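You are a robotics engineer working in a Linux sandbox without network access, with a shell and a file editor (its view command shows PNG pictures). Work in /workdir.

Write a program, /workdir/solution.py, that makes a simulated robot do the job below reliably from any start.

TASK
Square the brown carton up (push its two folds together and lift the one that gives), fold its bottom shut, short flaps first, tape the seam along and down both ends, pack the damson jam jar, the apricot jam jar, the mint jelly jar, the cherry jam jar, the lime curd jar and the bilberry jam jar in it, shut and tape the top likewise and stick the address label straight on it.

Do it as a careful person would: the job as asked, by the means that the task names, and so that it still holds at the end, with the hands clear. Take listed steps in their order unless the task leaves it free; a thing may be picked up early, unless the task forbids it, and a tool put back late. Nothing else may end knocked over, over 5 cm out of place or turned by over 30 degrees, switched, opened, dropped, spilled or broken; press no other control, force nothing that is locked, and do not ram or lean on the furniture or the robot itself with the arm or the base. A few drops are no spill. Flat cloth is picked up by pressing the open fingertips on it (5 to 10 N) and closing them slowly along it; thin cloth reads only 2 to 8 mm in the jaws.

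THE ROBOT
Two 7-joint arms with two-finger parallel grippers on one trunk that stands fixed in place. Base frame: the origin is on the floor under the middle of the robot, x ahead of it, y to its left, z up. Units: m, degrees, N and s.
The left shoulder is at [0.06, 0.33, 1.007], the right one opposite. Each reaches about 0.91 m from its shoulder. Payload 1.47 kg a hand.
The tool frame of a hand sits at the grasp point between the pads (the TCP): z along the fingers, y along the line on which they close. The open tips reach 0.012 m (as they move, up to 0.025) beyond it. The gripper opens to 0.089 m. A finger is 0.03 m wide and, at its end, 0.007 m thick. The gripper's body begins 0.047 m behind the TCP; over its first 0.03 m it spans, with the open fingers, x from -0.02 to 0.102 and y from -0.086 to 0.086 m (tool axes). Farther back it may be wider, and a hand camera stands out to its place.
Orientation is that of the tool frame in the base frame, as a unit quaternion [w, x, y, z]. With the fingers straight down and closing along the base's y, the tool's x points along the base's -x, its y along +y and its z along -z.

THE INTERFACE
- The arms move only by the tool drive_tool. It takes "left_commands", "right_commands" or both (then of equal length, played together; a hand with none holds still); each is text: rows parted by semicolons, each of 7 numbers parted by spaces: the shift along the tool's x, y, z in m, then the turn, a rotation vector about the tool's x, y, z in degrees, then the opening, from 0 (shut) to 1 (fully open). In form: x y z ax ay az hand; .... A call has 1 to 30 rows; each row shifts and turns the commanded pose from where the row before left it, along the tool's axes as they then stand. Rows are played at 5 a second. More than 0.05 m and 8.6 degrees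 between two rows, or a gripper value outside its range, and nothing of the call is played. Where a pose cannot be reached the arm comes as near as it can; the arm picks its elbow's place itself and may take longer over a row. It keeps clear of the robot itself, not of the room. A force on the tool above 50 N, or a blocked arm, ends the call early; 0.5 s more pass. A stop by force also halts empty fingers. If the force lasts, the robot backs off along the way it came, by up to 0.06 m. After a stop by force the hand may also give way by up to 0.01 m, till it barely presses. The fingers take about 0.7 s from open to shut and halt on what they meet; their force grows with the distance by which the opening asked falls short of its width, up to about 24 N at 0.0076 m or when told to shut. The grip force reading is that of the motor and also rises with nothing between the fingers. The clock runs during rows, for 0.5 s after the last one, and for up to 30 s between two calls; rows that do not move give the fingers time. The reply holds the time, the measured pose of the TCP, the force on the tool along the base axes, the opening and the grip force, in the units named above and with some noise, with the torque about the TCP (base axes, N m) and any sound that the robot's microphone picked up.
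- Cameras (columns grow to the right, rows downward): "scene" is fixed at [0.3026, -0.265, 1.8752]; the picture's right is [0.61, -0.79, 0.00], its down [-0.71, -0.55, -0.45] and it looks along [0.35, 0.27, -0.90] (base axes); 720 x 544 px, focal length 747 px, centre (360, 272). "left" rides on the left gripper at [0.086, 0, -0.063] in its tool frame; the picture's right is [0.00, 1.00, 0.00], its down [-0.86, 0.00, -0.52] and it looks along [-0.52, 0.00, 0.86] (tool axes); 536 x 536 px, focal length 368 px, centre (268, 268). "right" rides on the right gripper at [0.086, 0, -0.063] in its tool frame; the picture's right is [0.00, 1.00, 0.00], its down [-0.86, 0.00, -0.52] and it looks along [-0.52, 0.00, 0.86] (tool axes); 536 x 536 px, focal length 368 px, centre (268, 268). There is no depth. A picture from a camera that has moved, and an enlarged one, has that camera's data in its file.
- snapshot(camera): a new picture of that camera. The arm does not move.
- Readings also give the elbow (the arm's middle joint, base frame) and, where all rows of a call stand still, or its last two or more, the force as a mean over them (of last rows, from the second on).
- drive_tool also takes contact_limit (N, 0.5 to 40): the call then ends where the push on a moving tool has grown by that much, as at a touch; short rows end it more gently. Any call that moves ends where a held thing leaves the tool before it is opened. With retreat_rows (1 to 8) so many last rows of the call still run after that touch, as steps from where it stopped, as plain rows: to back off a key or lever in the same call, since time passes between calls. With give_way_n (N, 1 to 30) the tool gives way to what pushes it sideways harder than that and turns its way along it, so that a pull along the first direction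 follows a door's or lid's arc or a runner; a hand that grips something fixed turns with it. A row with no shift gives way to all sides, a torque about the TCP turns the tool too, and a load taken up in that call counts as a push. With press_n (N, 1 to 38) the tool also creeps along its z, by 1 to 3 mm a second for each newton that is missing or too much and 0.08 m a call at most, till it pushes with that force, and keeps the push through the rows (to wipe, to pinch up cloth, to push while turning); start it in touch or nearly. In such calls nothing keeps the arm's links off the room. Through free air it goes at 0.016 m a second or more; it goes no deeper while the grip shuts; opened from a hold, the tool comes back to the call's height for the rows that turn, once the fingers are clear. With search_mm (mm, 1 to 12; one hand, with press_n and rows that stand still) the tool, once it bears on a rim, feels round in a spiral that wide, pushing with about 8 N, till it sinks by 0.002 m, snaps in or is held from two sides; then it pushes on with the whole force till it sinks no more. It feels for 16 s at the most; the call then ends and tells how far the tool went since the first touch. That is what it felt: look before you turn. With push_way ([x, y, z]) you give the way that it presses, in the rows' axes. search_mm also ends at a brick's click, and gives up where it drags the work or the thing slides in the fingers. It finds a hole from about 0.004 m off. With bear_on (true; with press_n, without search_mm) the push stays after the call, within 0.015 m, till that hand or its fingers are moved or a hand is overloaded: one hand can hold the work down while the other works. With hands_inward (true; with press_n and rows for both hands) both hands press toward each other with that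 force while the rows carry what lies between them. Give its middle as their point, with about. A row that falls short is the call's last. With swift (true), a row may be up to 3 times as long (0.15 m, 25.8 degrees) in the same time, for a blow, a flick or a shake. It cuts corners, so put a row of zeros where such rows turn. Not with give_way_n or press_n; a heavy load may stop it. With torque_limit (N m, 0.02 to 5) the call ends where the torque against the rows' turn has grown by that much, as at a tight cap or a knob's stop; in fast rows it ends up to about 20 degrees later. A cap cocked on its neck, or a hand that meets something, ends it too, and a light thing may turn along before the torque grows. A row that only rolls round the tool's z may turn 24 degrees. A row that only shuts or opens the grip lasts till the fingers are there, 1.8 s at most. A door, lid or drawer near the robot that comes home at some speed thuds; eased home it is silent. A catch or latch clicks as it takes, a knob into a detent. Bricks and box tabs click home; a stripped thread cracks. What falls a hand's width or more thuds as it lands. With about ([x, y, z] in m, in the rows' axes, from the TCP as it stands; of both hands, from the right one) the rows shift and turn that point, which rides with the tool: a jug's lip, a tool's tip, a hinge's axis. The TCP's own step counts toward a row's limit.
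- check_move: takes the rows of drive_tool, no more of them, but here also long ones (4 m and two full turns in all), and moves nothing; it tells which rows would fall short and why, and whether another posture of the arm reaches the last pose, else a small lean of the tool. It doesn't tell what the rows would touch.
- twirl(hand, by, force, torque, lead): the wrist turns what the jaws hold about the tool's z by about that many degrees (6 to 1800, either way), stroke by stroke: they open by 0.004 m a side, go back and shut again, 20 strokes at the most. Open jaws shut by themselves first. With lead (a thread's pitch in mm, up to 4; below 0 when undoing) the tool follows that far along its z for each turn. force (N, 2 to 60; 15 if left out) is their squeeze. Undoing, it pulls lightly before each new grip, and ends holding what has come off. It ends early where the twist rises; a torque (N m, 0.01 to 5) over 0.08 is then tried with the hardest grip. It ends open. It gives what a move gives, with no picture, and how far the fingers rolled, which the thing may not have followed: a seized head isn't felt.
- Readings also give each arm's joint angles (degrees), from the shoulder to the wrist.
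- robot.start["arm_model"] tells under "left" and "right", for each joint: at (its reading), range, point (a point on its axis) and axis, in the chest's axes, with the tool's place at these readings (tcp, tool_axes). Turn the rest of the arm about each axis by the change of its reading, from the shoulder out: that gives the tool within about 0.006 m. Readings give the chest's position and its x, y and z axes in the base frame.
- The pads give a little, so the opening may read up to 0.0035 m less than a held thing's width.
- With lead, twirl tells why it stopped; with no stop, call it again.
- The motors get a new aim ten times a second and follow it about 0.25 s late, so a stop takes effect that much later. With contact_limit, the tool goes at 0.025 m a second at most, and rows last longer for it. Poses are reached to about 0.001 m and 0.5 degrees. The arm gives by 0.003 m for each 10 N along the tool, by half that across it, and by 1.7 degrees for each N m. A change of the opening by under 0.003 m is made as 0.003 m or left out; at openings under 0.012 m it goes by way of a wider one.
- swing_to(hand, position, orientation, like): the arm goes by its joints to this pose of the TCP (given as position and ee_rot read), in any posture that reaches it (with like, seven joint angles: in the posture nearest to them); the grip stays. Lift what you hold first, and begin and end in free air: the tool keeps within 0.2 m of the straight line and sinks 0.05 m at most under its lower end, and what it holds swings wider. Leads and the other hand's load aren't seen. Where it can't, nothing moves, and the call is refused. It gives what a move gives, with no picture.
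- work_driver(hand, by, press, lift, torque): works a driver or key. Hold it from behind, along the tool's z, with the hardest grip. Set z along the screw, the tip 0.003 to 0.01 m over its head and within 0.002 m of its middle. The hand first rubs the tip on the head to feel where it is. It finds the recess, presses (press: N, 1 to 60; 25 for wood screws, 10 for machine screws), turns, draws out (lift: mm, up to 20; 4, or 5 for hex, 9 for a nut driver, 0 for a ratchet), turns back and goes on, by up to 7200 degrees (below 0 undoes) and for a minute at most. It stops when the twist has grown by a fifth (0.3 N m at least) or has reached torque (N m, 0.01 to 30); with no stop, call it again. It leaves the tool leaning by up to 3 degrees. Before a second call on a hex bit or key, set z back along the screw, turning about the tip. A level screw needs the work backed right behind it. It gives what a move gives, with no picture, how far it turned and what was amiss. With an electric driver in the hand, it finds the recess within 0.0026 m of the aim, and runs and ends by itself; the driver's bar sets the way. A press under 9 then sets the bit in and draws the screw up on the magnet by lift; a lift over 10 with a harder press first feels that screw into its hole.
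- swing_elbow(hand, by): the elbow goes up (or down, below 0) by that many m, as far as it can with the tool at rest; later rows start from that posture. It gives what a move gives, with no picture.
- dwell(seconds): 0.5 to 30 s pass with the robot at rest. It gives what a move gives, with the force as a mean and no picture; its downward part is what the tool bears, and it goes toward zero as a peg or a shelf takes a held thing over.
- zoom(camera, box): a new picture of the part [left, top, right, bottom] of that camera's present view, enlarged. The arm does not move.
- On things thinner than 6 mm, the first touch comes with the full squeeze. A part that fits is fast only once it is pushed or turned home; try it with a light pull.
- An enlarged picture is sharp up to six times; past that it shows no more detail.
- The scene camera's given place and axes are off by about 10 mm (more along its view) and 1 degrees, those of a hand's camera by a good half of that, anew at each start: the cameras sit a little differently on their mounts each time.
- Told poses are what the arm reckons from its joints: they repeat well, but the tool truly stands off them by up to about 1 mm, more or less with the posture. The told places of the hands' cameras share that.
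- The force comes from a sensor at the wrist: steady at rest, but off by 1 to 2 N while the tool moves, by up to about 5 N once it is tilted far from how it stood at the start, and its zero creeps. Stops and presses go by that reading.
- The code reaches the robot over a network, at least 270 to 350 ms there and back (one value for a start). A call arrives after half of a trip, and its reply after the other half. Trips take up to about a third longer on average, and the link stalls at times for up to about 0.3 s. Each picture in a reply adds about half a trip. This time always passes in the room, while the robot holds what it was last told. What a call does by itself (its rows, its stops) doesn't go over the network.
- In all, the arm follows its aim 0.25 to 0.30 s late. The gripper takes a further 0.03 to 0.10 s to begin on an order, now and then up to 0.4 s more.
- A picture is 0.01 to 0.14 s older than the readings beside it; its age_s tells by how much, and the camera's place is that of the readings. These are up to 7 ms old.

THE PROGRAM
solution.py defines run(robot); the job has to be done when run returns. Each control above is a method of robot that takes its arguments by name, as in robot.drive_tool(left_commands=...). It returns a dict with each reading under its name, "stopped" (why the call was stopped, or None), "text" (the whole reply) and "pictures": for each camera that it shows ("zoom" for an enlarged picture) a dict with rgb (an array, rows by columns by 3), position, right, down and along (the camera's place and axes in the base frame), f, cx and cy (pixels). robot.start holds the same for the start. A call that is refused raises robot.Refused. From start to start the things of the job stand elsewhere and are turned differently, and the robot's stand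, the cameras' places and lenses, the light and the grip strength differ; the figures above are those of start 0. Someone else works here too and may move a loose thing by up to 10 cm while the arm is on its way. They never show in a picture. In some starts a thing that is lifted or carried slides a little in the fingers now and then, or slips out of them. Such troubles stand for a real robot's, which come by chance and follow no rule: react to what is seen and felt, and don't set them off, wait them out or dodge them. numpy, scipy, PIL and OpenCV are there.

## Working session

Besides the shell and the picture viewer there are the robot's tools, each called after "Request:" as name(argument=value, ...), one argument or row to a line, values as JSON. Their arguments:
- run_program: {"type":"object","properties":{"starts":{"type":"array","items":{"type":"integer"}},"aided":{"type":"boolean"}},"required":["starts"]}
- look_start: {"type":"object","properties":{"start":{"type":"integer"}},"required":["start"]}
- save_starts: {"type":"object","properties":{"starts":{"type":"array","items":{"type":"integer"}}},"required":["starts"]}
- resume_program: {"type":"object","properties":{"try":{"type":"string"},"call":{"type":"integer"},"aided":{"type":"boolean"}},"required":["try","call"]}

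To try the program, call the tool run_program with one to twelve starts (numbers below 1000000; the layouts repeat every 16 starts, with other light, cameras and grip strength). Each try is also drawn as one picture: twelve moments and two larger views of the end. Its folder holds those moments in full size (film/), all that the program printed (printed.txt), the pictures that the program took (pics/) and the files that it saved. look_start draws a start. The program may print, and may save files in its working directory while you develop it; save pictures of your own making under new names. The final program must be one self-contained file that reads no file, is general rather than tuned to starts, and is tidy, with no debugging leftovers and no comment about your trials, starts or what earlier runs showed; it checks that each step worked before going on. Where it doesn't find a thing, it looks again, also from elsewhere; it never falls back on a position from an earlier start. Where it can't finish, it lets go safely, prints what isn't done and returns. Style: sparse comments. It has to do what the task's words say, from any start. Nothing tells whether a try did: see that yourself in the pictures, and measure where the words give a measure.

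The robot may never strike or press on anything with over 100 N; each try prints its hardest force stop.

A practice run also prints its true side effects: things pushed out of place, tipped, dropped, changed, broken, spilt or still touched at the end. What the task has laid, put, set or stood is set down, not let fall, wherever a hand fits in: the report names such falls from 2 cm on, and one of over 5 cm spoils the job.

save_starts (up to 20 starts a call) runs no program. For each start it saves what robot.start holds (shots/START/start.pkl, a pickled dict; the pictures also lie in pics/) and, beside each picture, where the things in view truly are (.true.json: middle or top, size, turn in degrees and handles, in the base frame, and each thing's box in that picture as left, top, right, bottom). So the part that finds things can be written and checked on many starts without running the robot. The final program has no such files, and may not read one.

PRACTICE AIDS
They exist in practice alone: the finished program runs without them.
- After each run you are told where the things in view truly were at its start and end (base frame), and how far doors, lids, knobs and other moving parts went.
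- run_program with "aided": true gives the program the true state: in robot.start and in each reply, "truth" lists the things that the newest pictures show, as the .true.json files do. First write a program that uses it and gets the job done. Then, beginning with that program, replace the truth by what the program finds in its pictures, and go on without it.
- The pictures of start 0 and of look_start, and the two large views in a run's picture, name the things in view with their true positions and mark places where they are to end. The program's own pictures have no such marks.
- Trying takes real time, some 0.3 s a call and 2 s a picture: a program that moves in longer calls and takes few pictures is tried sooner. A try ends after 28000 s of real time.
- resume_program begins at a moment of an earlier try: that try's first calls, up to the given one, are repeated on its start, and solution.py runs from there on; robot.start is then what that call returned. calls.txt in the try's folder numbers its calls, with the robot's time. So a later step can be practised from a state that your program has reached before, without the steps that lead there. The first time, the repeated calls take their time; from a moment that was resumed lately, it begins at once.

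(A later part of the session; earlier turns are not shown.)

View /workdir/tmp/g0.png

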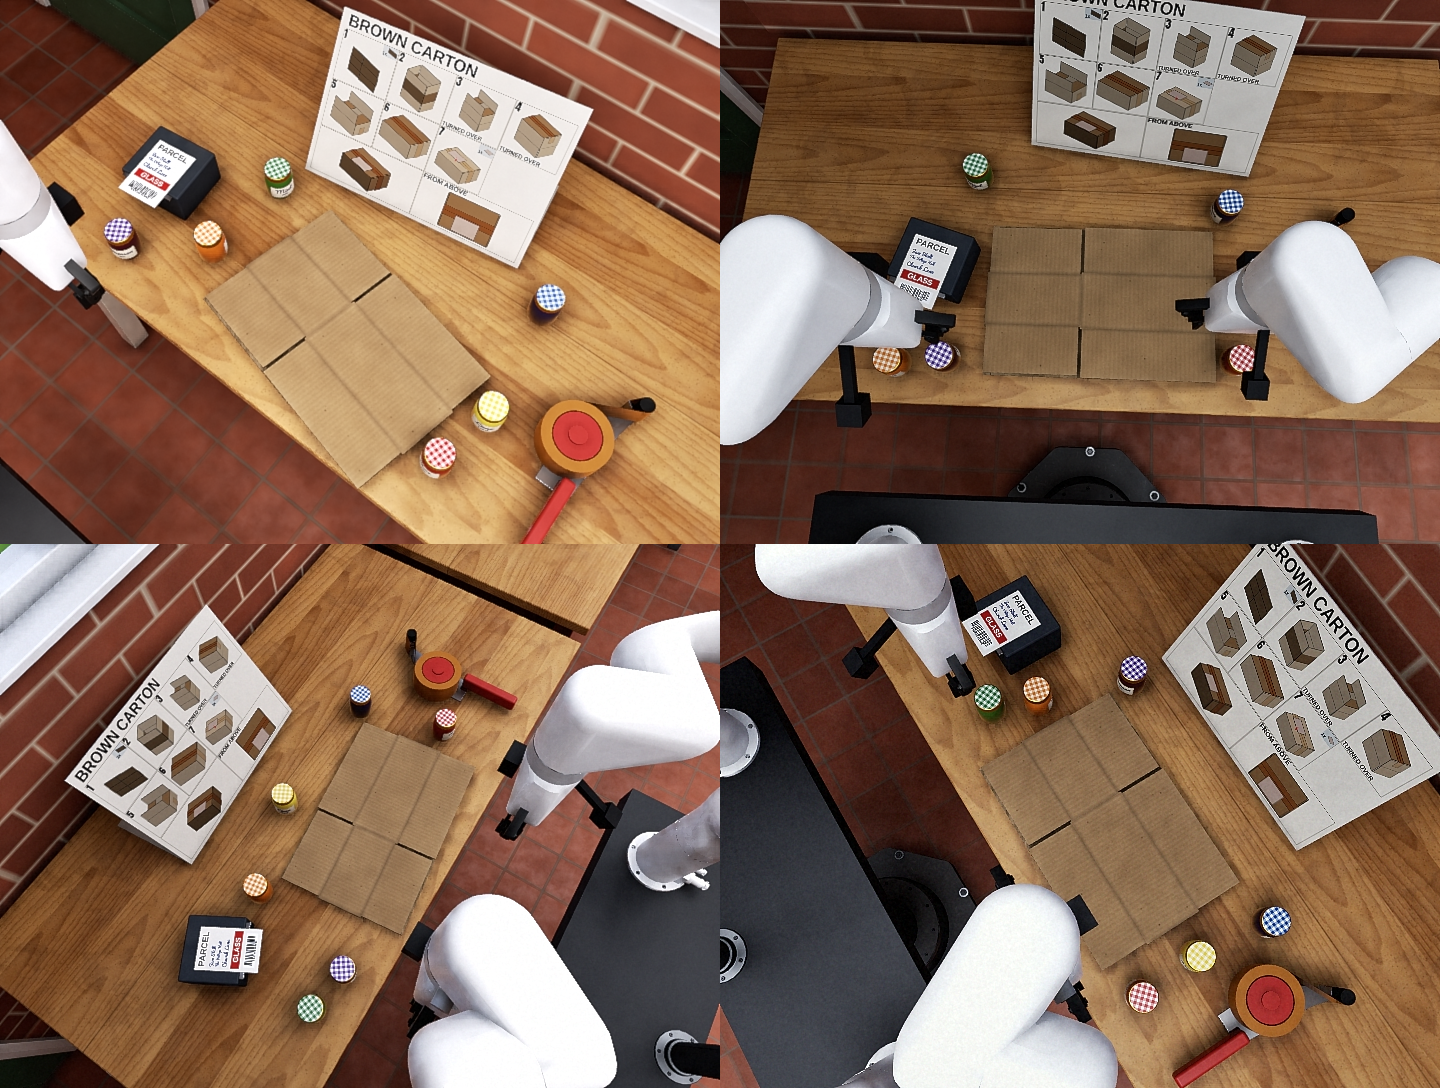

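View /workdir/tmp/g1.png

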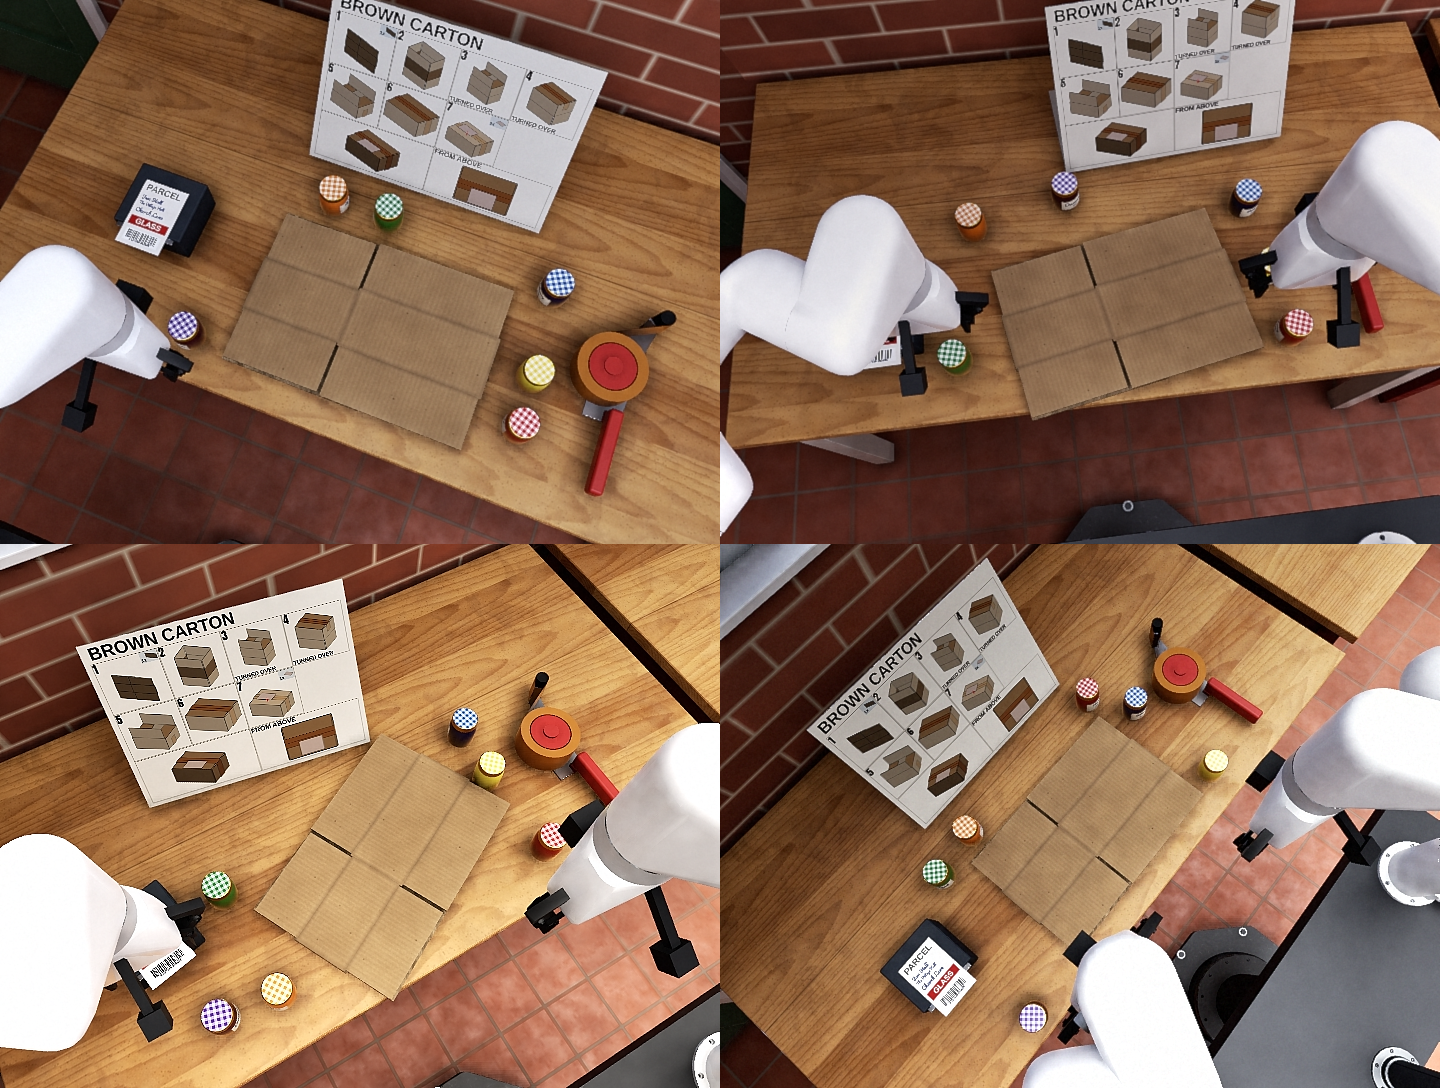

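View /workdir/tmp/g2.png

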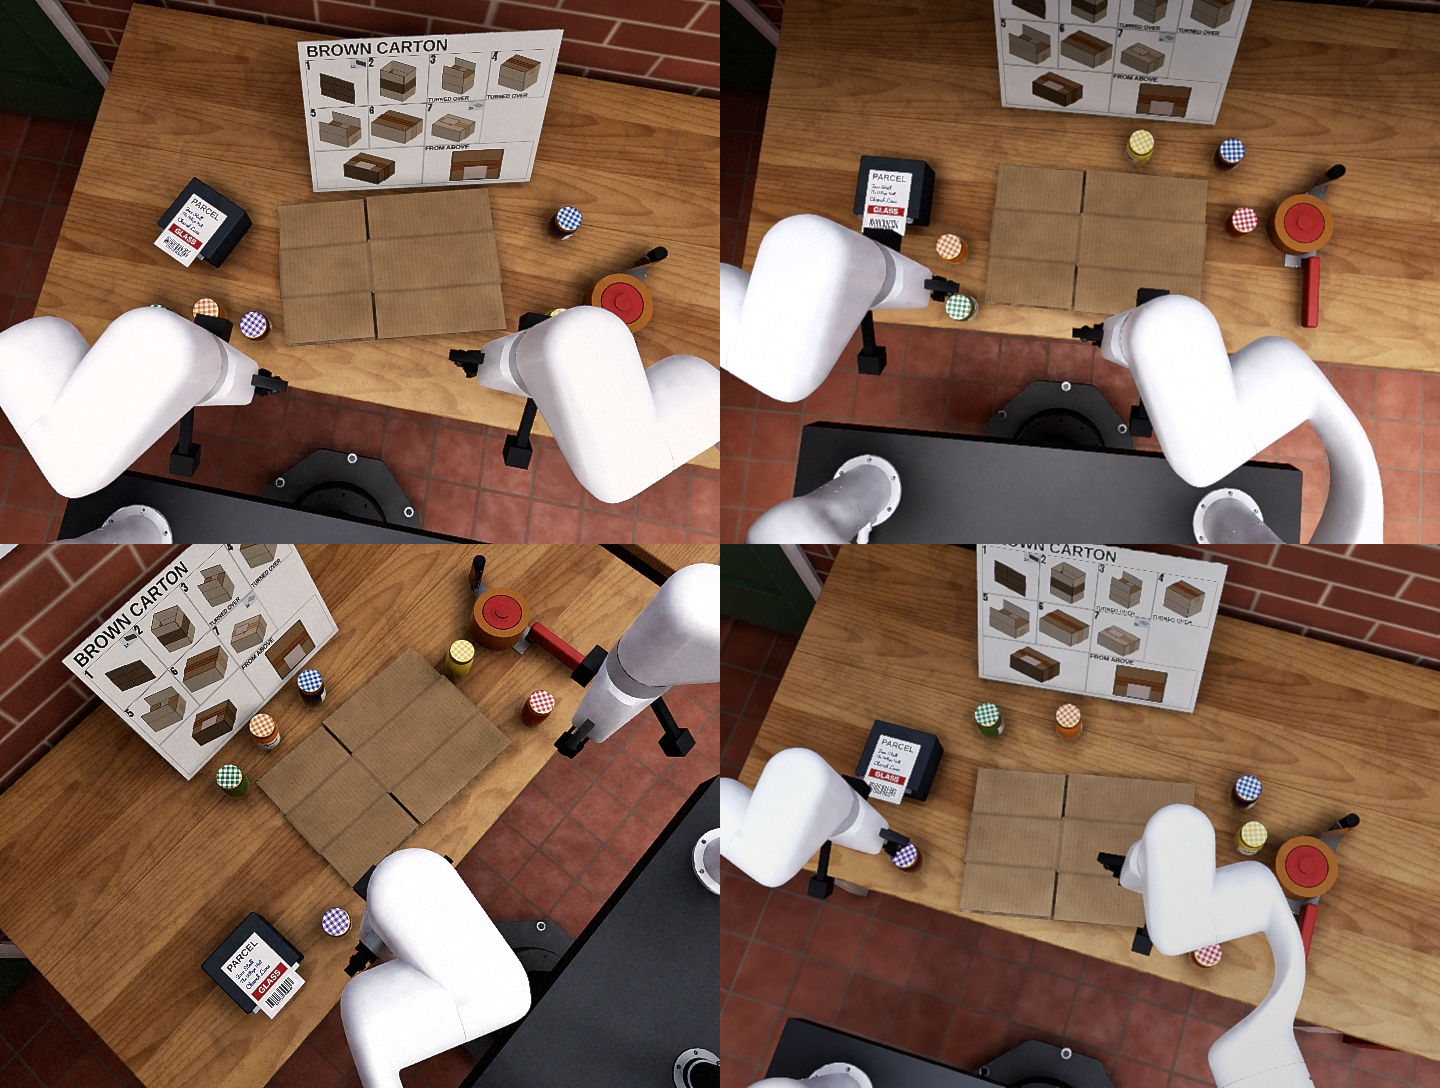

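View /workdir/tmp/g3.png

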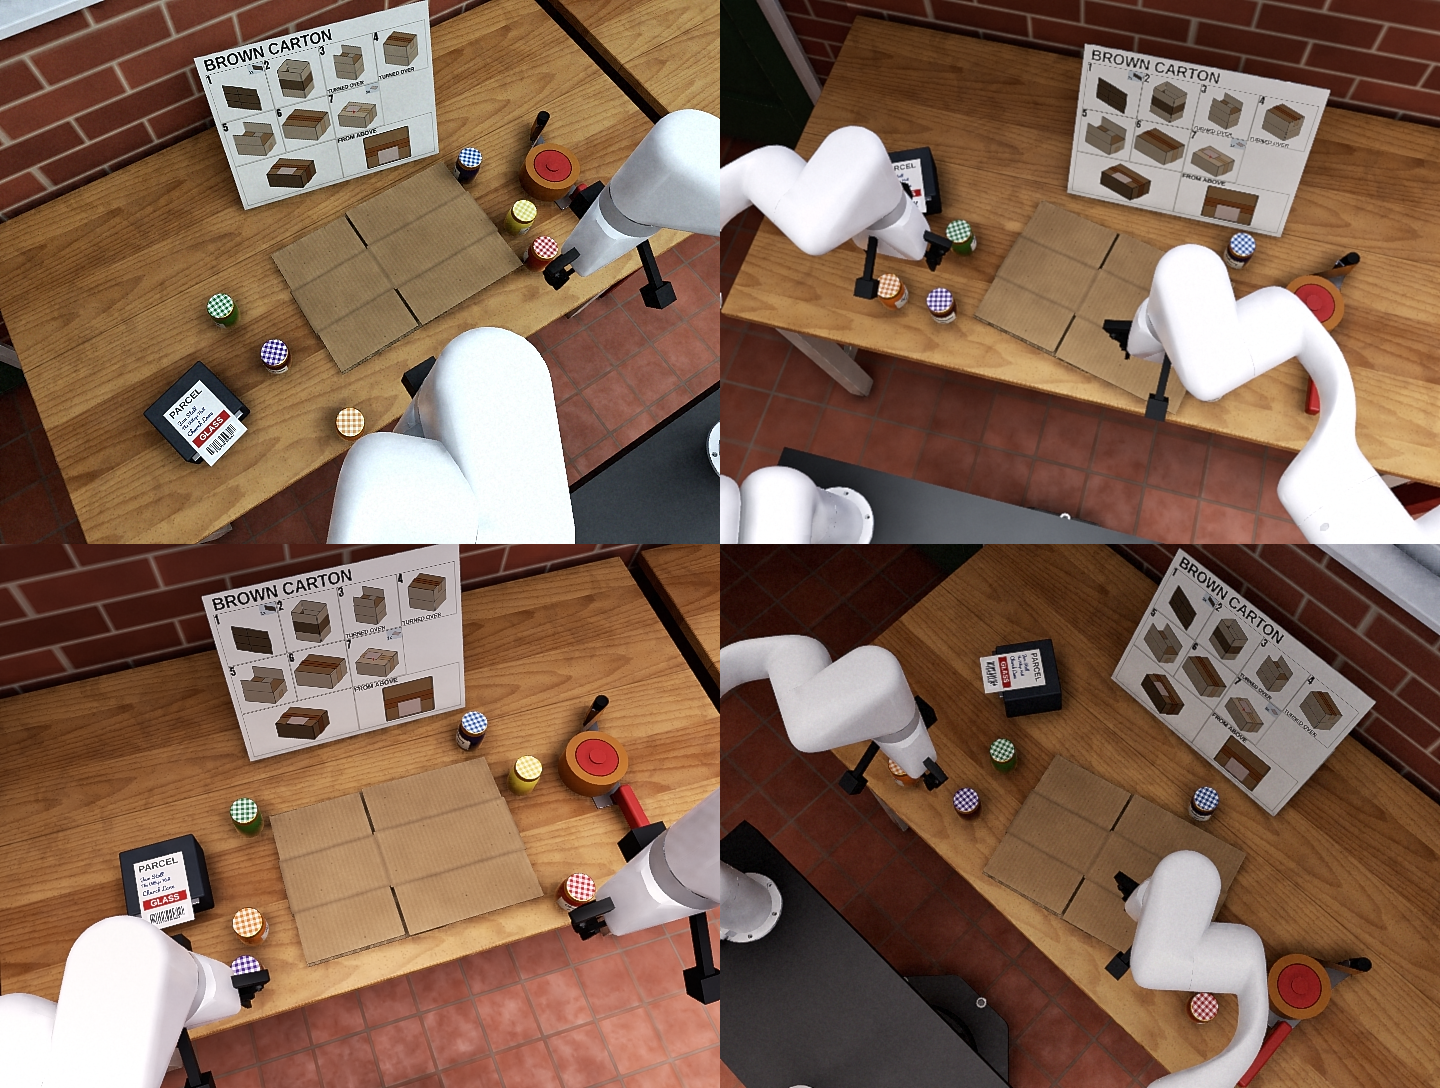

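```bash
cd /workdir; python3 -c "
import json,pickle
for s in range(16):
    T={}
    for c in ['scene','left','right']:
        for t in json.load(open(f'shots/{s}/pics/000_{c}.true.json'))['things']: T[t['name']]=t
    d=pickle.load(open(f'shots/{s}/start.pkl','rb'))
    print('--',s,'cam',d['pictures']['scene']['position'],d['pictures']['scene']['f'],'chest',d['chest position'], 'L',d['left_position'],'R',d['right_position'])
    print('  ', ' '.join('%s(%.2f,%.2f)'%(n[:4],t['centre'][0],t['centre'][1]) for n,t in T.items() if 'jar' in n), [t['size'] for n,t in T.items() if 'jar' in n][0])
    for n,t in T.items():
        if 'jar' in n or 'flap' in n: continue
        print('  ',n,{k:v for k,v in t.items() if k in('centre','top','size','yaw','pivot','now')})
"
```

```text
-- 0 cam [ 0.3026 -0.265   1.8752] 747.1 chest [-0.0, 0.0001, 1.007] L [0.3973, 0.2379, 1.0766] R [0.388, -0.5597, 1.0859]
   dams(0.54,0.40) apri(0.63,0.28) mint(0.80,0.27) cher(0.57,-0.23) lime(0.67,-0.25) bilb(0.88,-0.23) [0.05, 0.05, 0.065]
   brown carton inside {'top': [0.614, 0.098, 0.828], 'size': [0.228, 0.158], 'yaw': -103.0}
   address label {'centre': [0.658, 0.421, 0.816], 'size': [0.076, 0.114, 0.0], 'yaw': -83.0}
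   brown carton left wall {'centre': [0.666, 0.122, 0.749], 'pivot': [0.647, 0.039, 0.75], 'now': 2.0}
-- 1 cam [0.2975 0.027  1.7361] 571.8 chest [-0.0, 0.0002, 1.007] L [0.3903, 0.2488, 1.1056] R [0.4332, -0.1635, 1.0172]
   dams(0.39,0.27) apri(0.38,0.35) mint(0.73,0.23) cher(0.41,-0.23) lime(0.53,-0.24) bilb(0.68,-0.22) [0.05, 0.05, 0.065]
   brown carton {'centre': [0.505, 0.085, 0.742], 'size': [0.24, 0.101, 0.004], 'yaw': -90.0}
   brown carton inside {'top': [0.46, 0.085, 0.828], 'size': [0.228, 0.158], 'yaw': -90.0}
   address label {'centre': [0.532, 0.303, 0.816], 'size': [0.076, 0.114, 0.0], 'yaw': -107.0}
   brown carton back wall {'centre': [0.505, -0.085, 0.752], 'pivot': [0.505, -0.205, 0.75], 'now': 178.0}
   red tape gun {'centre': [0.528, -0.385, 0.769], 'size': [0.307, 0.125, 0.058], 'yaw': 0.0}
   label feeder {'centre': [0.557, 0.296, 0.777], 'size': [0.12, 0.118, 0.075], 'yaw': -107.0}
-- 2 cam [0.4162 0.2505 1.7557] 503.1 chest [0.0001, -0.0001, 1.0069] L [0.3616, 0.1509, 1.1032] R [0.3718, -0.1224, 1.0682]
   dams(0.49,0.20) apri(0.72,0.16) mint(0.50,0.28) cher(0.59,-0.36) lime(0.79,-0.03) bilb(0.78,-0.32) [0.05, 0.05, 0.065]
   brown carton {'centre': [0.58, -0.019, 0.742], 'size': [0.24, 0.101, 0.004], 'yaw': -83.0}
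   brown carton inside {'top': [0.536, -0.025, 0.828], 'size': [0.228, 0.158], 'yaw': -83.0}
   address label {'centre': [0.683, 0.281, 0.816], 'size': [0.076, 0.114, 0.0], 'yaw': -61.0}
   brown carton back wall {'centre': [0.6, -0.188, 0.752], 'pivot': [0.614, -0.307, 0.75], 'now': 178.0}
   brown carton left wall {'centre': [0.576, 0.016, 0.749], 'pivot': [0.586, -0.069, 0.75], 'now': 2.0}
-- 3 cam [ 0.4037 -0.302   1.7613] 613.6 chest [-0.0001, 0.0001, 1.0071] L [0.4509, 0.1063, 1.044] R [0.3736, -0.2733, 1.1088]
   dams(0.73,0.05) apri(0.57,0.10) mint(0.49,0.13) cher(0.45,-0.42) lime(0.56,-0.41) bilb(0.69,-0.43) [0.05, 0.05, 0.065]
   brown carton {'centre': [0.555, -0.065, 0.742], 'size': [0.24, 0.101, 0.004], 'yaw': -90.0}
   brown carton inside {'top': [0.51, -0.065, 0.828], 'size': [0.228, 0.158], 'yaw': -90.0}
   address label {'centre': [0.58, 0.235, 0.816], 'size': [0.076, 0.114, 0.0], 'yaw': -90.0}
   label feeder {'centre': [0.606, 0.235, 0.777], 'size': [0.12, 0.118, 0.075], 'yaw': -90.0}
   brown carton left wall {'centre': [0.555, -0.03, 0.749], 'pivot': [0.555, -0.115, 0.75], 'now': 2.0}
-- 4 cam [ 0.3549 -0.2102  1.9156] 747.3 chest [-0.0, 0.0, 1.007] L [0.4479, 0.1177, 1.0364] R [0.3227, -0.6326, 1.1034]
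   dams(0.54,0.16) apri(0.84,0.03) mint(0.84,-0.06) cher(0.58,-0.37) lime(0.67,-0.37) bilb(0.81,-0.36) [0.05, 0.05, 0.065]
   brown carton {'centre': [0.655, -0.015, 0.742], 'size': [0.24, 0.101, 0.004], 'yaw': -90.0}
   brown carton inside {'top': [0.61, -0.015, 0.828], 'size': [0.228, 0.158], 'yaw': -90.0}
   address label {'centre': [0.68, 0.285, 0.816], 'size': [0.076, 0.114, 0.0], 'yaw': -90.0}
   brown carton left wall {'centre': [0.655, 0.02, 0.749], 'pivot': [0.655, -0.065, 0.75], 'now': 2.0}
   label feeder {'centre': [0.706, 0.285, 0.777], 'size': [0.12, 0.118, 0.075], 'yaw': -90.0}
-- 5 cam [0.1791 0.1164 1.7936] 633.8 chest [-0.0001, 0.0001, 1.007] L [0.4436, 0.2826, 1.0153] R [0.4294, -0.1734, 1.0704]
   dams(0.74,0.08) apri(0.70,0.25) mint(0.46,0.29) cher(0.45,-0.27) lime(0.56,-0.25) bilb(0.69,-0.24) [0.05, 0.05, 0.065]
   brown carton {'centre': [0.506, 0.088, 0.742], 'size': [0.24, 0.101, 0.004], 'yaw': -79.0}
   brown carton inside {'top': [0.462, 0.08, 0.828], 'size': [0.228, 0.158], 'yaw': -79.0}
   address label {'centre': [0.506, 0.41, 0.816], 'size': [0.076, 0.114, 0.0], 'yaw': -89.0}
   label feeder {'centre': [0.532, 0.41, 0.777], 'size': [0.12, 0.118, 0.075], 'yaw': -89.0}
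   brown carton left wall {'centre': [0.5, 0.123, 0.749], 'pivot': [0.515, 0.039, 0.75], 'now': 2.0}
   brown carton back wall {'centre': [0.537, -0.079, 0.752], 'pivot': [0.559, -0.197, 0.75], 'now': 178.0}
-- 6 cam [0.3218 0.178  1.7363] 597.0 chest [-0.0001, -0.0001, 1.007] L [0.5658, 0.3128, 1.0243] R [0.3726, -0.1209, 1.1077]
   dams(0.51,0.30) apri(0.50,0.21) mint(0.69,0.22) cher(0.50,-0.30) lime(0.66,-0.29) bilb(0.76,-0.30) [0.05, 0.05, 0.065]
   brown carton {'centre': [0.581, 0.021, 0.742], 'size': [0.24, 0.101, 0.004], 'yaw': -62.0}
   brown carton inside {'top': [0.541, 0.0, 0.828], 'size': [0.228, 0.158], 'yaw': -62.0}
   address label {'centre': [0.65, 0.34, 0.816], 'size': [0.076, 0.114, 0.0], 'yaw': -78.0}
   label feeder {'centre': [0.675, 0.346, 0.777], 'size': [0.12, 0.118, 0.075], 'yaw': -78.0}
   brown carton left wall {'centre': [0.564, 0.052, 0.749], 'pivot': [0.604, -0.023, 0.75], 'now': 2.0}
-- 7 cam [0.452  0.1985 1.7484] 510.2 chest [-0.0001, 0.0, 1.0069] L [0.42, 0.1952, 1.0859] R [0.3815, -0.0879, 1.0967]
   dams(0.46,0.33) apri(0.78,0.16) mint(0.76,0.26) cher(0.78,-0.21) lime(0.49,-0.25) bilb(0.69,-0.26) [0.05, 0.05, 0.065]
   brown carton inside {'top': [0.56, 0.085, 0.828], 'size': [0.228, 0.158], 'yaw': -90.0}
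   address label {'centre': [0.63, 0.385, 0.816], 'size': [0.076, 0.114, 0.0], 'yaw': -90.0}
   brown carton left wall {'centre': [0.605, 0.12, 0.749], 'pivot': [0.605, 0.035, 0.75], 'now': 2.0}
   brown carton back wall {'centre': [0.605, -0.085, 0.752], 'pivot': [0.605, -0.205, 0.75], 'now': 178.0}
   label feeder {'centre': [0.656, 0.385, 0.777], 'size': [0.12, 0.118, 0.075], 'yaw': -90.0}
-- 8 cam [ 0.3372 -0.0149  1.824 ] 595.7 chest [0.0001, -0.0, 1.0069] L [0.356, 0.1636, 1.1051] R [0.4265, -0.1804, 1.0787]
   dams(0.46,0.21) apri(0.46,0.29) mint(0.44,0.38) cher(0.46,-0.28) lime(0.56,-0.32) bilb(0.75,-0.31) [0.05, 0.05, 0.065]
   brown carton {'centre': [0.596, 0.074, 0.742], 'size': [0.24, 0.101, 0.004], 'yaw': -75.0}
   brown carton inside {'top': [0.553, 0.062, 0.828], 'size': [0.228, 0.158], 'yaw': -75.0}
   address label {'centre': [0.599, 0.351, 0.816], 'size': [0.076, 0.114, 0.0], 'yaw': -114.0}
   brown carton back wall {'centre': [0.641, -0.09, 0.752], 'pivot': [0.672, -0.206, 0.75], 'now': 178.0}
   brown carton left wall {'centre': [0.587, 0.108, 0.749], 'pivot': [0.609, 0.026, 0.75], 'now': 2.0}
   red tape gun {'centre': [0.578, -0.435, 0.769], 'size': [0.307, 0.125, 0.058], 'yaw': 0.0}
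-- 9 cam [ 0.3728 -0.0356  1.808 ] 555.9 chest [-0.0001, -0.0001, 1.007] L [0.4165, 0.2013, 1.0724] R [0.3758, -0.1082, 1.0779]
   dams(0.46,0.31) apri(0.51,0.22) mint(0.41,0.19) cher(0.61,-0.31) lime(0.74,-0.12) bilb(0.74,-0.28) [0.05, 0.05, 0.065]
   brown carton {'centre': [0.555, 0.035, 0.742], 'size': [0.24, 0.101, 0.004], 'yaw': -90.0}
   brown carton inside {'top': [0.51, 0.035, 0.828], 'size': [0.228, 0.158], 'yaw': -90.0}
   address label {'centre': [0.58, 0.335, 0.816], 'size': [0.076, 0.114, 0.0], 'yaw': -90.0}
   brown carton back wall {'centre': [0.555, -0.135, 0.752], 'pivot': [0.555, -0.255, 0.75], 'now': 178.0}
   brown carton left wall {'centre': [0.555, 0.07, 0.749], 'pivot': [0.555, -0.015, 0.75], 'now': 2.0}
   label feeder {'centre': [0.606, 0.335, 0.777], 'size': [0.12, 0.118, 0.075], 'yaw': -90.0}
-- 10 cam [0.4432 0.2186 1.7405] 555.6 chest [-0.0001, 0.0001, 1.0071] L [0.4321, 0.1654, 1.0367] R [0.4127, -0.2102, 1.0238]
   dams(0.50,0.22) apri(0.84,0.05) mint(0.81,0.16) cher(0.49,-0.32) lime(0.67,-0.30) bilb(0.83,-0.07) [0.05, 0.05, 0.065]
   brown carton {'centre': [0.649, 0.024, 0.742], 'size': [0.24, 0.101, 0.004], 'yaw': -95.0}
   brown carton inside {'top': [0.605, 0.028, 0.828], 'size': [0.228, 0.158], 'yaw': -95.0}
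   address label {'centre': [0.532, 0.356, 0.816], 'size': [0.076, 0.114, 0.0], 'yaw': -90.0}
   label feeder {'centre': [0.558, 0.356, 0.777], 'size': [0.12, 0.118, 0.075], 'yaw': -90.0}
   brown carton back wall {'centre': [0.634, -0.145, 0.752], 'pivot': [0.624, -0.264, 0.75], 'now': 178.0}
   brown carton left wall {'centre': [0.653, 0.059, 0.749], 'pivot': [0.645, -0.025, 0.75], 'now': 2.0}
   red tape gun {'centre': [0.628, -0.435, 0.769], 'size': [0.307, 0.125, 0.058], 'yaw': 0.0}
-- 11 cam [ 0.3054 -0.0272  2.0779] 747.3 chest [-0.0001, 0.0001, 1.0071] L [0.461, 0.3546, 1.0132] R [0.5091, -0.0727, 1.0442]
   dams(0.48,0.35) apri(0.81,0.15) mint(0.77,0.30) cher(0.47,-0.20) lime(0.69,-0.22) bilb(0.77,-0.19) [0.05, 0.05, 0.065]
   brown carton {'centre': [0.579, 0.151, 0.742], 'size': [0.24, 0.101, 0.004], 'yaw': -79.0}
   brown carton inside {'top': [0.535, 0.142, 0.828], 'size': [0.228, 0.158], 'yaw': -79.0}
   address label {'centre': [0.619, 0.427, 0.816], 'size': [0.076, 0.114, 0.0], 'yaw': -89.0}
   label feeder {'centre': [0.645, 0.427, 0.777], 'size': [0.12, 0.118, 0.075], 'yaw': -89.0}
   brown carton back wall {'centre': [0.612, -0.015, 0.752], 'pivot': [0.636, -0.133, 0.75], 'now': 178.0}
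   brown carton left wall {'centre': [0.572, 0.186, 0.749], 'pivot': [0.589, 0.102, 0.75], 'now': 2.0}
-- 12 cam [0.3372 0.2688 1.7177] 553.6 chest [-0.0001, -0.0, 1.0069] L [0.353, 0.1695, 1.1061] R [0.44, -0.1441, 1.0327]
   dams(0.61,0.28) apri(0.44,0.22) mint(0.73,0.32) cher(0.53,-0.24) lime(0.61,-0.26) bilb(0.76,-0.24) [0.05, 0.05, 0.065]
   brown carton inside {'top': [0.621, 0.073, 0.828], 'size': [0.228, 0.158], 'yaw': -89.0}
   address label {'centre': [0.56, 0.422, 0.816], 'size': [0.076, 0.114, 0.0], 'yaw': -74.0}
   brown carton back wall {'centre': [0.667, -0.097, 0.752], 'pivot': [0.669, -0.217, 0.75], 'now': 178.0}
   red tape gun {'centre': [0.628, -0.385, 0.769], 'size': [0.307, 0.125, 0.058], 'yaw': 0.0}
   brown carton left wall {'centre': [0.665, 0.108, 0.749], 'pivot': [0.666, 0.023, 0.75], 'now': 2.0}
-- 13 cam [ 0.0611 -0.0884  2.0533] 747.3 chest [0.0001, -0.0, 1.0069] L [0.4462, 0.2781, 1.0342] R [0.3709, -0.1256, 1.0712]
   dams(0.46,0.27) apri(0.47,0.37) mint(0.60,0.28) cher(0.43,-0.23) lime(0.55,-0.25) bilb(0.69,-0.23) [0.05, 0.05, 0.065]
   brown carton {'centre': [0.57, 0.071, 0.742], 'size': [0.24, 0.101, 0.004], 'yaw': -103.0}
   brown carton inside {'top': [0.527, 0.081, 0.828], 'size': [0.228, 0.158], 'yaw': -103.0}
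   address label {'centre': [0.654, 0.401, 0.816], 'size': [0.076, 0.114, 0.0], 'yaw': -65.0}
   brown carton left wall {'centre': [0.578, 0.105, 0.749], 'pivot': [0.559, 0.023, 0.75], 'now': 2.0}
   brown carton back wall {'centre': [0.532, -0.094, 0.752], 'pivot': [0.504, -0.211, 0.75], 'now': 178.0}
   label feeder {'centre': [0.678, 0.412, 0.777], 'size': [0.12, 0.118, 0.075], 'yaw': -65.0}
-- 14 cam [0.3514 0.1053 1.7045] 602.2 chest [0.0, 0.0001, 1.0068] L [0.4618, 0.2696, 0.9987] R [0.4161, -0.2031, 1.0742]
   dams(0.53,0.24) apri(0.60,0.22) mint(0.79,0.19) cher(0.51,-0.29) lime(0.73,-0.30) bilb(0.84,-0.24) [0.05, 0.05, 0.065]
   brown carton {'centre': [0.655, 0.035, 0.742], 'size': [0.24, 0.101, 0.004], 'yaw': -90.0}
   brown carton inside {'top': [0.61, 0.035, 0.828], 'size': [0.228, 0.158], 'yaw': -90.0}
   address label {'centre': [0.68, 0.335, 0.816], 'size': [0.076, 0.114, 0.0], 'yaw': -90.0}
   label feeder {'centre': [0.706, 0.335, 0.777], 'size': [0.12, 0.118, 0.075], 'yaw': -90.0}
   brown carton left wall {'centre': [0.655, 0.07, 0.749], 'pivot': [0.655, -0.015, 0.75], 'now': 2.0}
   brown carton back wall {'centre': [0.655, -0.135, 0.752], 'pivot': [0.655, -0.255, 0.75], 'now': 178.0}
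-- 15 cam [ 0.2582 -0.2703  2.0686] 747.3 chest [-0.0, 0.0002, 1.0071] L [0.4169, 0.2021, 1.0164] R [0.4824, -0.238, 1.0133]
   dams(0.46,0.17) apri(0.43,0.31) mint(0.57,0.19) cher(0.48,-0.38) lime(0.60,-0.36) bilb(0.76,-0.14) [0.05, 0.05, 0.065]
   brown carton {'centre': [0.552, -0.015, 0.742], 'size': [0.24, 0.101, 0.004], 'yaw': -77.0}
   brown carton inside {'top': [0.508, -0.025, 0.828], 'size': [0.228, 0.158], 'yaw': -77.0}
   address label {'centre': [0.701, 0.287, 0.816], 'size': [0.076, 0.114, 0.0], 'yaw': -127.0}
   brown carton back wall {'centre': [0.59, -0.181, 0.752], 'pivot': [0.617, -0.298, 0.75], 'now': 178.0}
   brown carton left wall {'centre': [0.544, 0.019, 0.749], 'pivot': [0.563, -0.064, 0.75], 'now': 2.0}
   red tape gun {'centre': [0.578, -0.485, 0.769], 'size': [0.307, 0.125, 0.058], 'yaw': 0.0}
```

```bash
cd /workdir; cat > solution.py <<'EOF'
import numpy as np, os, sys, json
def run(robot):
    print(os.getcwd(), os.listdir('.'), sys.version)
    print([a for a in dir(robot) if not a.startswith('_')])
    print(json.dumps(robot.start.get('truth'), indent=0)[:3000])
    r = robot.zoom(camera='scene', box=[300,0,600,270])
    print(r['text'])
    r = robot.zoom(camera='scene', box=[330,20,470,160])
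    r = robot.zoom(camera='scene', box=[440,50,580,190])
    r = robot.zoom(camera='scene', box=[325,130,525,260])
    r = robot.zoom(camera='scene', box=[510,380,680,544])
    r = robot.zoom(camera='scene', box=[110,115,230,235])
    r = robot.zoom(camera='right', box=[300,240,500,440])
    r = robot.zoom(camera='left', box=[340,290,480,430])
    print({k:(v if k!='rgb' else v.shape) for k,v in r['pictures']['zoom'].items()})
    r = robot.drive_tool(left_commands='0 0 0 0 0 0 1')
    print(r['text']); print(r.keys(), r['pictures'].keys())
    r = robot.check_move(left_commands='-0.5 0 0 0 0 0 1;-0.3 0 0 0 0 0 1')
    print(r)
EOF
```

```text
(no output)
```

Request:
run_program(
  starts=[0],
  aided=true,
)

```text
start 0: the program ran to its end; ended at 5 s after 10 calls; force stops 0; side effects: none; picture: runs/003_start0/film.png
truly, at the start (base frame, m): damson jam jar middle [0.541, 0.4, 0.772], turned -57.0 degrees; brown carton inside top [0.614, 0.098, 0.828], turned -103.0 degrees; apricot jam jar middle [0.628, 0.28, 0.772], turned 77.0 degrees; mint jelly jar middle [0.796, 0.273, 0.772], turned -26.0 degrees; cherry jam jar middle [0.567, -0.23, 0.772], turned -108.0 degrees; lime curd jar middle [0.673, -0.253, 0.772], turned -77.0 degrees; bilberry jam jar middle [0.878, -0.228, 0.772], turned 134.0 degrees; address label middle [0.658, 0.421, 0.816], turned -83.0 degrees; brown carton left bottom flap middle [0.578, 0.142, 0.749], turned to 0.0 degrees (shut 90.0, open 0.0); brown carton front bottom flap middle [0.566, 0.108, 0.742], turned to 0.0 degrees (shut 90.0, open 0.0); brown carton left wall middle [0.666, 0.122, 0.749], turned to 2.0 degrees (shut 90.0, open 0.0)
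truly, at the end (base frame, m): damson jam jar middle [0.541, 0.4, 0.772], turned -57.0 degrees; brown carton inside top [0.614, 0.098, 0.828], turned -103.0 degrees; apricot jam jar middle [0.628, 0.28, 0.772], turned 77.0 degrees; mint jelly jar middle [0.796, 0.273, 0.772], turned -26.0 degrees; cherry jam jar middle [0.567, -0.23, 0.772], turned -108.0 degrees; lime curd jar middle [0.673, -0.253, 0.772], turned -77.0 degrees; bilberry jam jar middle [0.878, -0.228, 0.772], turned 134.0 degrees; address label middle [0.658, 0.421, 0.816], turned -83.0 degrees; brown carton left bottom flap middle [0.578, 0.142, 0.749], turned to 0.0 degrees (shut 90.0, open 0.0); brown carton front bottom flap middle [0.566, 0.108, 0.742], turned to 0.0 degrees (shut 90.0, open 0.0); brown carton left wall middle [0.666, 0.122, 0.749], turned to 2.0 degrees (shut 90.0, open 0.0)
truly, parts that move: brown carton left bottom flap turns from 90 (shut) to 0 (open) degrees: 0 at the start, 0 to 0 on the way, 0 at the end; brown carton front bottom flap turns from 90 (shut) to 0 (open) degrees: 0 at the start, 0 to 0 on the way, 0 at the end; brown carton left wall turns from 90 (shut) to 0 (open) degrees: 2 at the start, 2 to 2 on the way, 2 at the end
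ning', 'left_grip_force', 'left_joint angles', 'left_elbow', 'right_position', 'right_ee_rot', 'right_wrist_force', 'right_mean force', 'right_torque', 'right_opening', 'right_grip_force', 'right_joint angles', 'right_elbow', "left joints allow a turn about the tool's z of", 'chest position', 'chest axes', 'truth', 'pictures']) dict_keys([])
{'stopped': None, 'text': 'left hand would fall short: row 1, 2 (row 1: joint 7 at its end (1 is at the shoulder); short by 0.201 m and 0.0 degrees; no clear posture reaches the last pose from here)', 'left hand would fall short': 'row 1, 2 (row 1: joint 7 at its end (1 is at the shoulder); short by 0.201 m and 0.0 degrees; no clear posture reaches the last pose from here)', 'truth': [{'name': 'damson jam jar', 'centre': [0.541, 0.4, 0.772], 'size': [0.05, 0.05, 0.065], 'yaw': -57.0, 'tilt': 0, 'foot_top_z': [0.74, 0.805]}, {'name': 'brown carton inside', 'top': [0.614, 0.098, 0.828], 'size': [0.228, 0.158], 'yaw': -103.0}, {'name': 'apricot jam jar', 'centre': [0.628, 0.28, 0.772], 'size': [0.05, 0.05, 0.065], 'yaw': 77.0, 'tilt': 0, 'foot_top_z': [0.74, 0.805]}, {'name': 'mint jelly jar', 'centre': [0.796, 0.273, 0.772], 'size': [0.05, 0.05, 0.065], 'yaw': -26.0, 'tilt': 0, 'foot_top_z': [0.74, 0.805]}, {'name': 'cherry jam jar', 'centre': [0.567, -0.23, 0.772], 'size': [0.05, 0.05, 0.065], 'yaw': -108.0, 'tilt': 0, 'foot_top_z': [0.74, 0.805]}, {'name': 'lime curd jar', 'centre': [0.673, -0.253, 0.772], 'size': [0.05, 0.05, 0.065], 'yaw': -77.0, 'tilt': 0, 'foot_top_z': [0.74, 0.805]}, {'name': 'bilberry jam jar', 'centre': [0.878, -0.228, 0.772], 'size': [0.05, 0.05, 0.065], 'yaw': 134.0, 'tilt': 0, 'foot_top_z': [0.74, 0.805]}, {'name': 'address label', 'centre': [0.658, 0.421, 0.816], 'size': [0.076, 0.114, 0.0], 'yaw': -83.0,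 'tilt': 0, 'foot_top_z': [0.815, 0.816]}, {'name': 'brown carton left bottom flap', 'centre': [0.578, 0.142, 0.749], 'handles': [[0.538, 0.123, 0.75]], 'moves': 'turns', 'axis': [-0.22, -0.98, 0.03], 'pivot': [0.62, 0.132, 0.749], 'now': 0.0, 'shut_open': [90.0, 0.0]}, {'name': 'brown carton front bottom flap', 'centre': [0.566, 0.108, 0.742], 'handles': [[0.541, 0.154, 0.742]], 'moves': 'turns', 'axis': [0.22, 0.98, 0.0], 'pivot': [0.609, 0.099, 0.742], 'now': 0.0, 'shut_open': [90.0, 0.0]}, {'name': 'brown carton left wall', 'centre': [0.666, 0.122, 0.749], 'moves': 'turns', 'axis': [-0.98, 0.22, 0.0], 'pivot': [0.647, 0.039, 0.75], 'now': 2.0, 'shut_open': [90.0, 0.0]}], 'pictures': {}}
```

```bash
cd /workdir/runs/003_start0; ls -R . | head -80; cat calls.txt; grep -v '^[0-9-\[\]{}"]' printed.txt | cut -c1-600 | grep -v '^-\?[0-9]' | grep -v '^["{}]' | grep -v '^\]' | head -70
```

```text
.:
calls.txt
film
film.png
pics
printed.txt
solution.py

./film:
00_0s.png
01_0s.png
02_0s.png
03_5s.png
04_5s.png
05_5s.png
06_5s.png
07_5s.png
08_5s.png
09_5s.png
10_5s.png
11_5s.png

./pics:
000_left.json
000_left.png
000_right.json
000_right.png
000_scene.json
000_scene.png
001_zoom.json
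001_zoom.png
002_zoom.json
002_zoom.png
003_zoom.json
003_zoom.png
004_zoom.json
004_zoom.png
005_zoom.json
005_zoom.png
006_zoom.json
006_zoom.png
007_zoom.json
007_zoom.png
008_zoom.json
008_zoom.png
1 0.2 s zoom
2 0.7 s zoom
3 1.2 s zoom
4 1.6 s zoom
5 2.1 s zoom
6 2.6 s zoom
7 3.1 s zoom
8 3.5 s zoom
9 4.8 s drive_tool
10 5.1 s check_movegrep: Invalid range end
```

```bash
cd /workdir/runs/003_start0; head -2 printed.txt; grep -n -A60 'clock' printed.txt | cut -c1-500 | head -70; python3 -c "
from PIL import Image
ims=[Image.open(f'pics/00{i}_zoom.png') for i in range(1,9)]
print([i.size for i in ims])
W=Image.new('RGB',(1500,1100))
x=0
for k,i in enumerate([1,2,3,0]):
    W.paste(ims[i],((k%2)*750,(k//2)*550))
W.save('/workdir/tmp/a.png')
W=Image.new('RGB',(1500,1100))
for k,i in enumerate([4,5,6,7]):
    W.paste(ims[i],((k%2)*750,(k//2)*550))
W.save('/workdir/tmp/b.png')
"
```

```text
/workdir/runs/003_start0 ['.link', 'solution.py', 'printed.txt', 'pics'] 3.13.15 (main, Aug  5 2026, 12:25:43) [GCC 15.3.0]
['Refused', 'start']
239:clock: 4.8
240-left_position: [0.3972, 0.238, 1.0766]
241-left_ee_rot: [0.0, 0.0, 1.0, 0.0]
242-left_wrist_force: [-0.1, 0.0, -0.1]
243-left_mean force: [-0.06, -0.03, -0.05]
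244-left_torque: [-0.01, -0.01, 0.0]
245-left_opening: 0.0888
246-left_grip_force: 0.2
247-left_joint angles: [35.7, -26.3, -15.8, 123.0, -7.0, 82.4, -157.6]
248-left_elbow: [-0.0001, 0.3909, 1.2919]
249-right_position: [0.3881, -0.5597, 1.0859]
250-right_ee_rot: [0.0, 0.0, 1.0, 0.0]
251-right_wrist_force: [0.0, 0.1, -0.1]
252-right_mean force: [-0.01, -0.01, -0.04]
253-right_torque: [-0.01, -0.01, 0.0]
254-right_opening: 0.0888
255-right_grip_force: 0.0
256-right_joint angles: [-48.3, -15.4, 11.3, 113.1, 3.0, 82.1, 142.2]
257-right_elbow: [0.0489, -0.3022, 1.3029]
258-left joints allow a turn about the tool's z of: [20.0, -360.0]
259-chest position: [-0.0, 0.0001, 1.007]
260-chest axes: [[1.0, 0.0, 0.0], [0.0, 1.0, 0.0], [0.0, 0.0, 1.0]]
261:dict_keys(['stopped', 'text', 'clock', 'left_position', 'left_ee_rot', 'left_wrist_force', 'left_mean force', 'left_torque', 'left_opening', 'left_grip_force', 'left_joint angles', 'left_elbow', 'right_position', 'right_ee_rot', 'right_wrist_force', 'right_mean force', 'right_torque', 'right_opening', 'right_grip_force', 'right_joint angles', 'right_elbow', "left joints allow a turn about the tool's z of", 'chest position', 'chest axes', 'truth', 'pictures']) dict_keys([])
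262-{'stopped': None, 'text': 'left hand would fall short: row 1, 2 (row 1: joint 7 at its end (1 is at the shoulder); short by 0.201 m and 0.0 degrees; no clear posture reaches the last pose from here)', 'left hand would fall short': 'row 1, 2 (row 1: joint 7 at its end (1 is at the shoulder); short by 0.201 m and 0.0 degrees; no clear posture reaches the last pose from here)', 'truth': [{'name': 'damson jam jar', 'centre': [0.541, 0.4, 0.772], 'size': [0.05, 0.05, 0.065], 'yaw': -57.0, 'tilt':
[(720, 544), (720, 544), (720, 544), (720, 544), (720, 544), (720, 544), (536, 536), (536, 536)]
```

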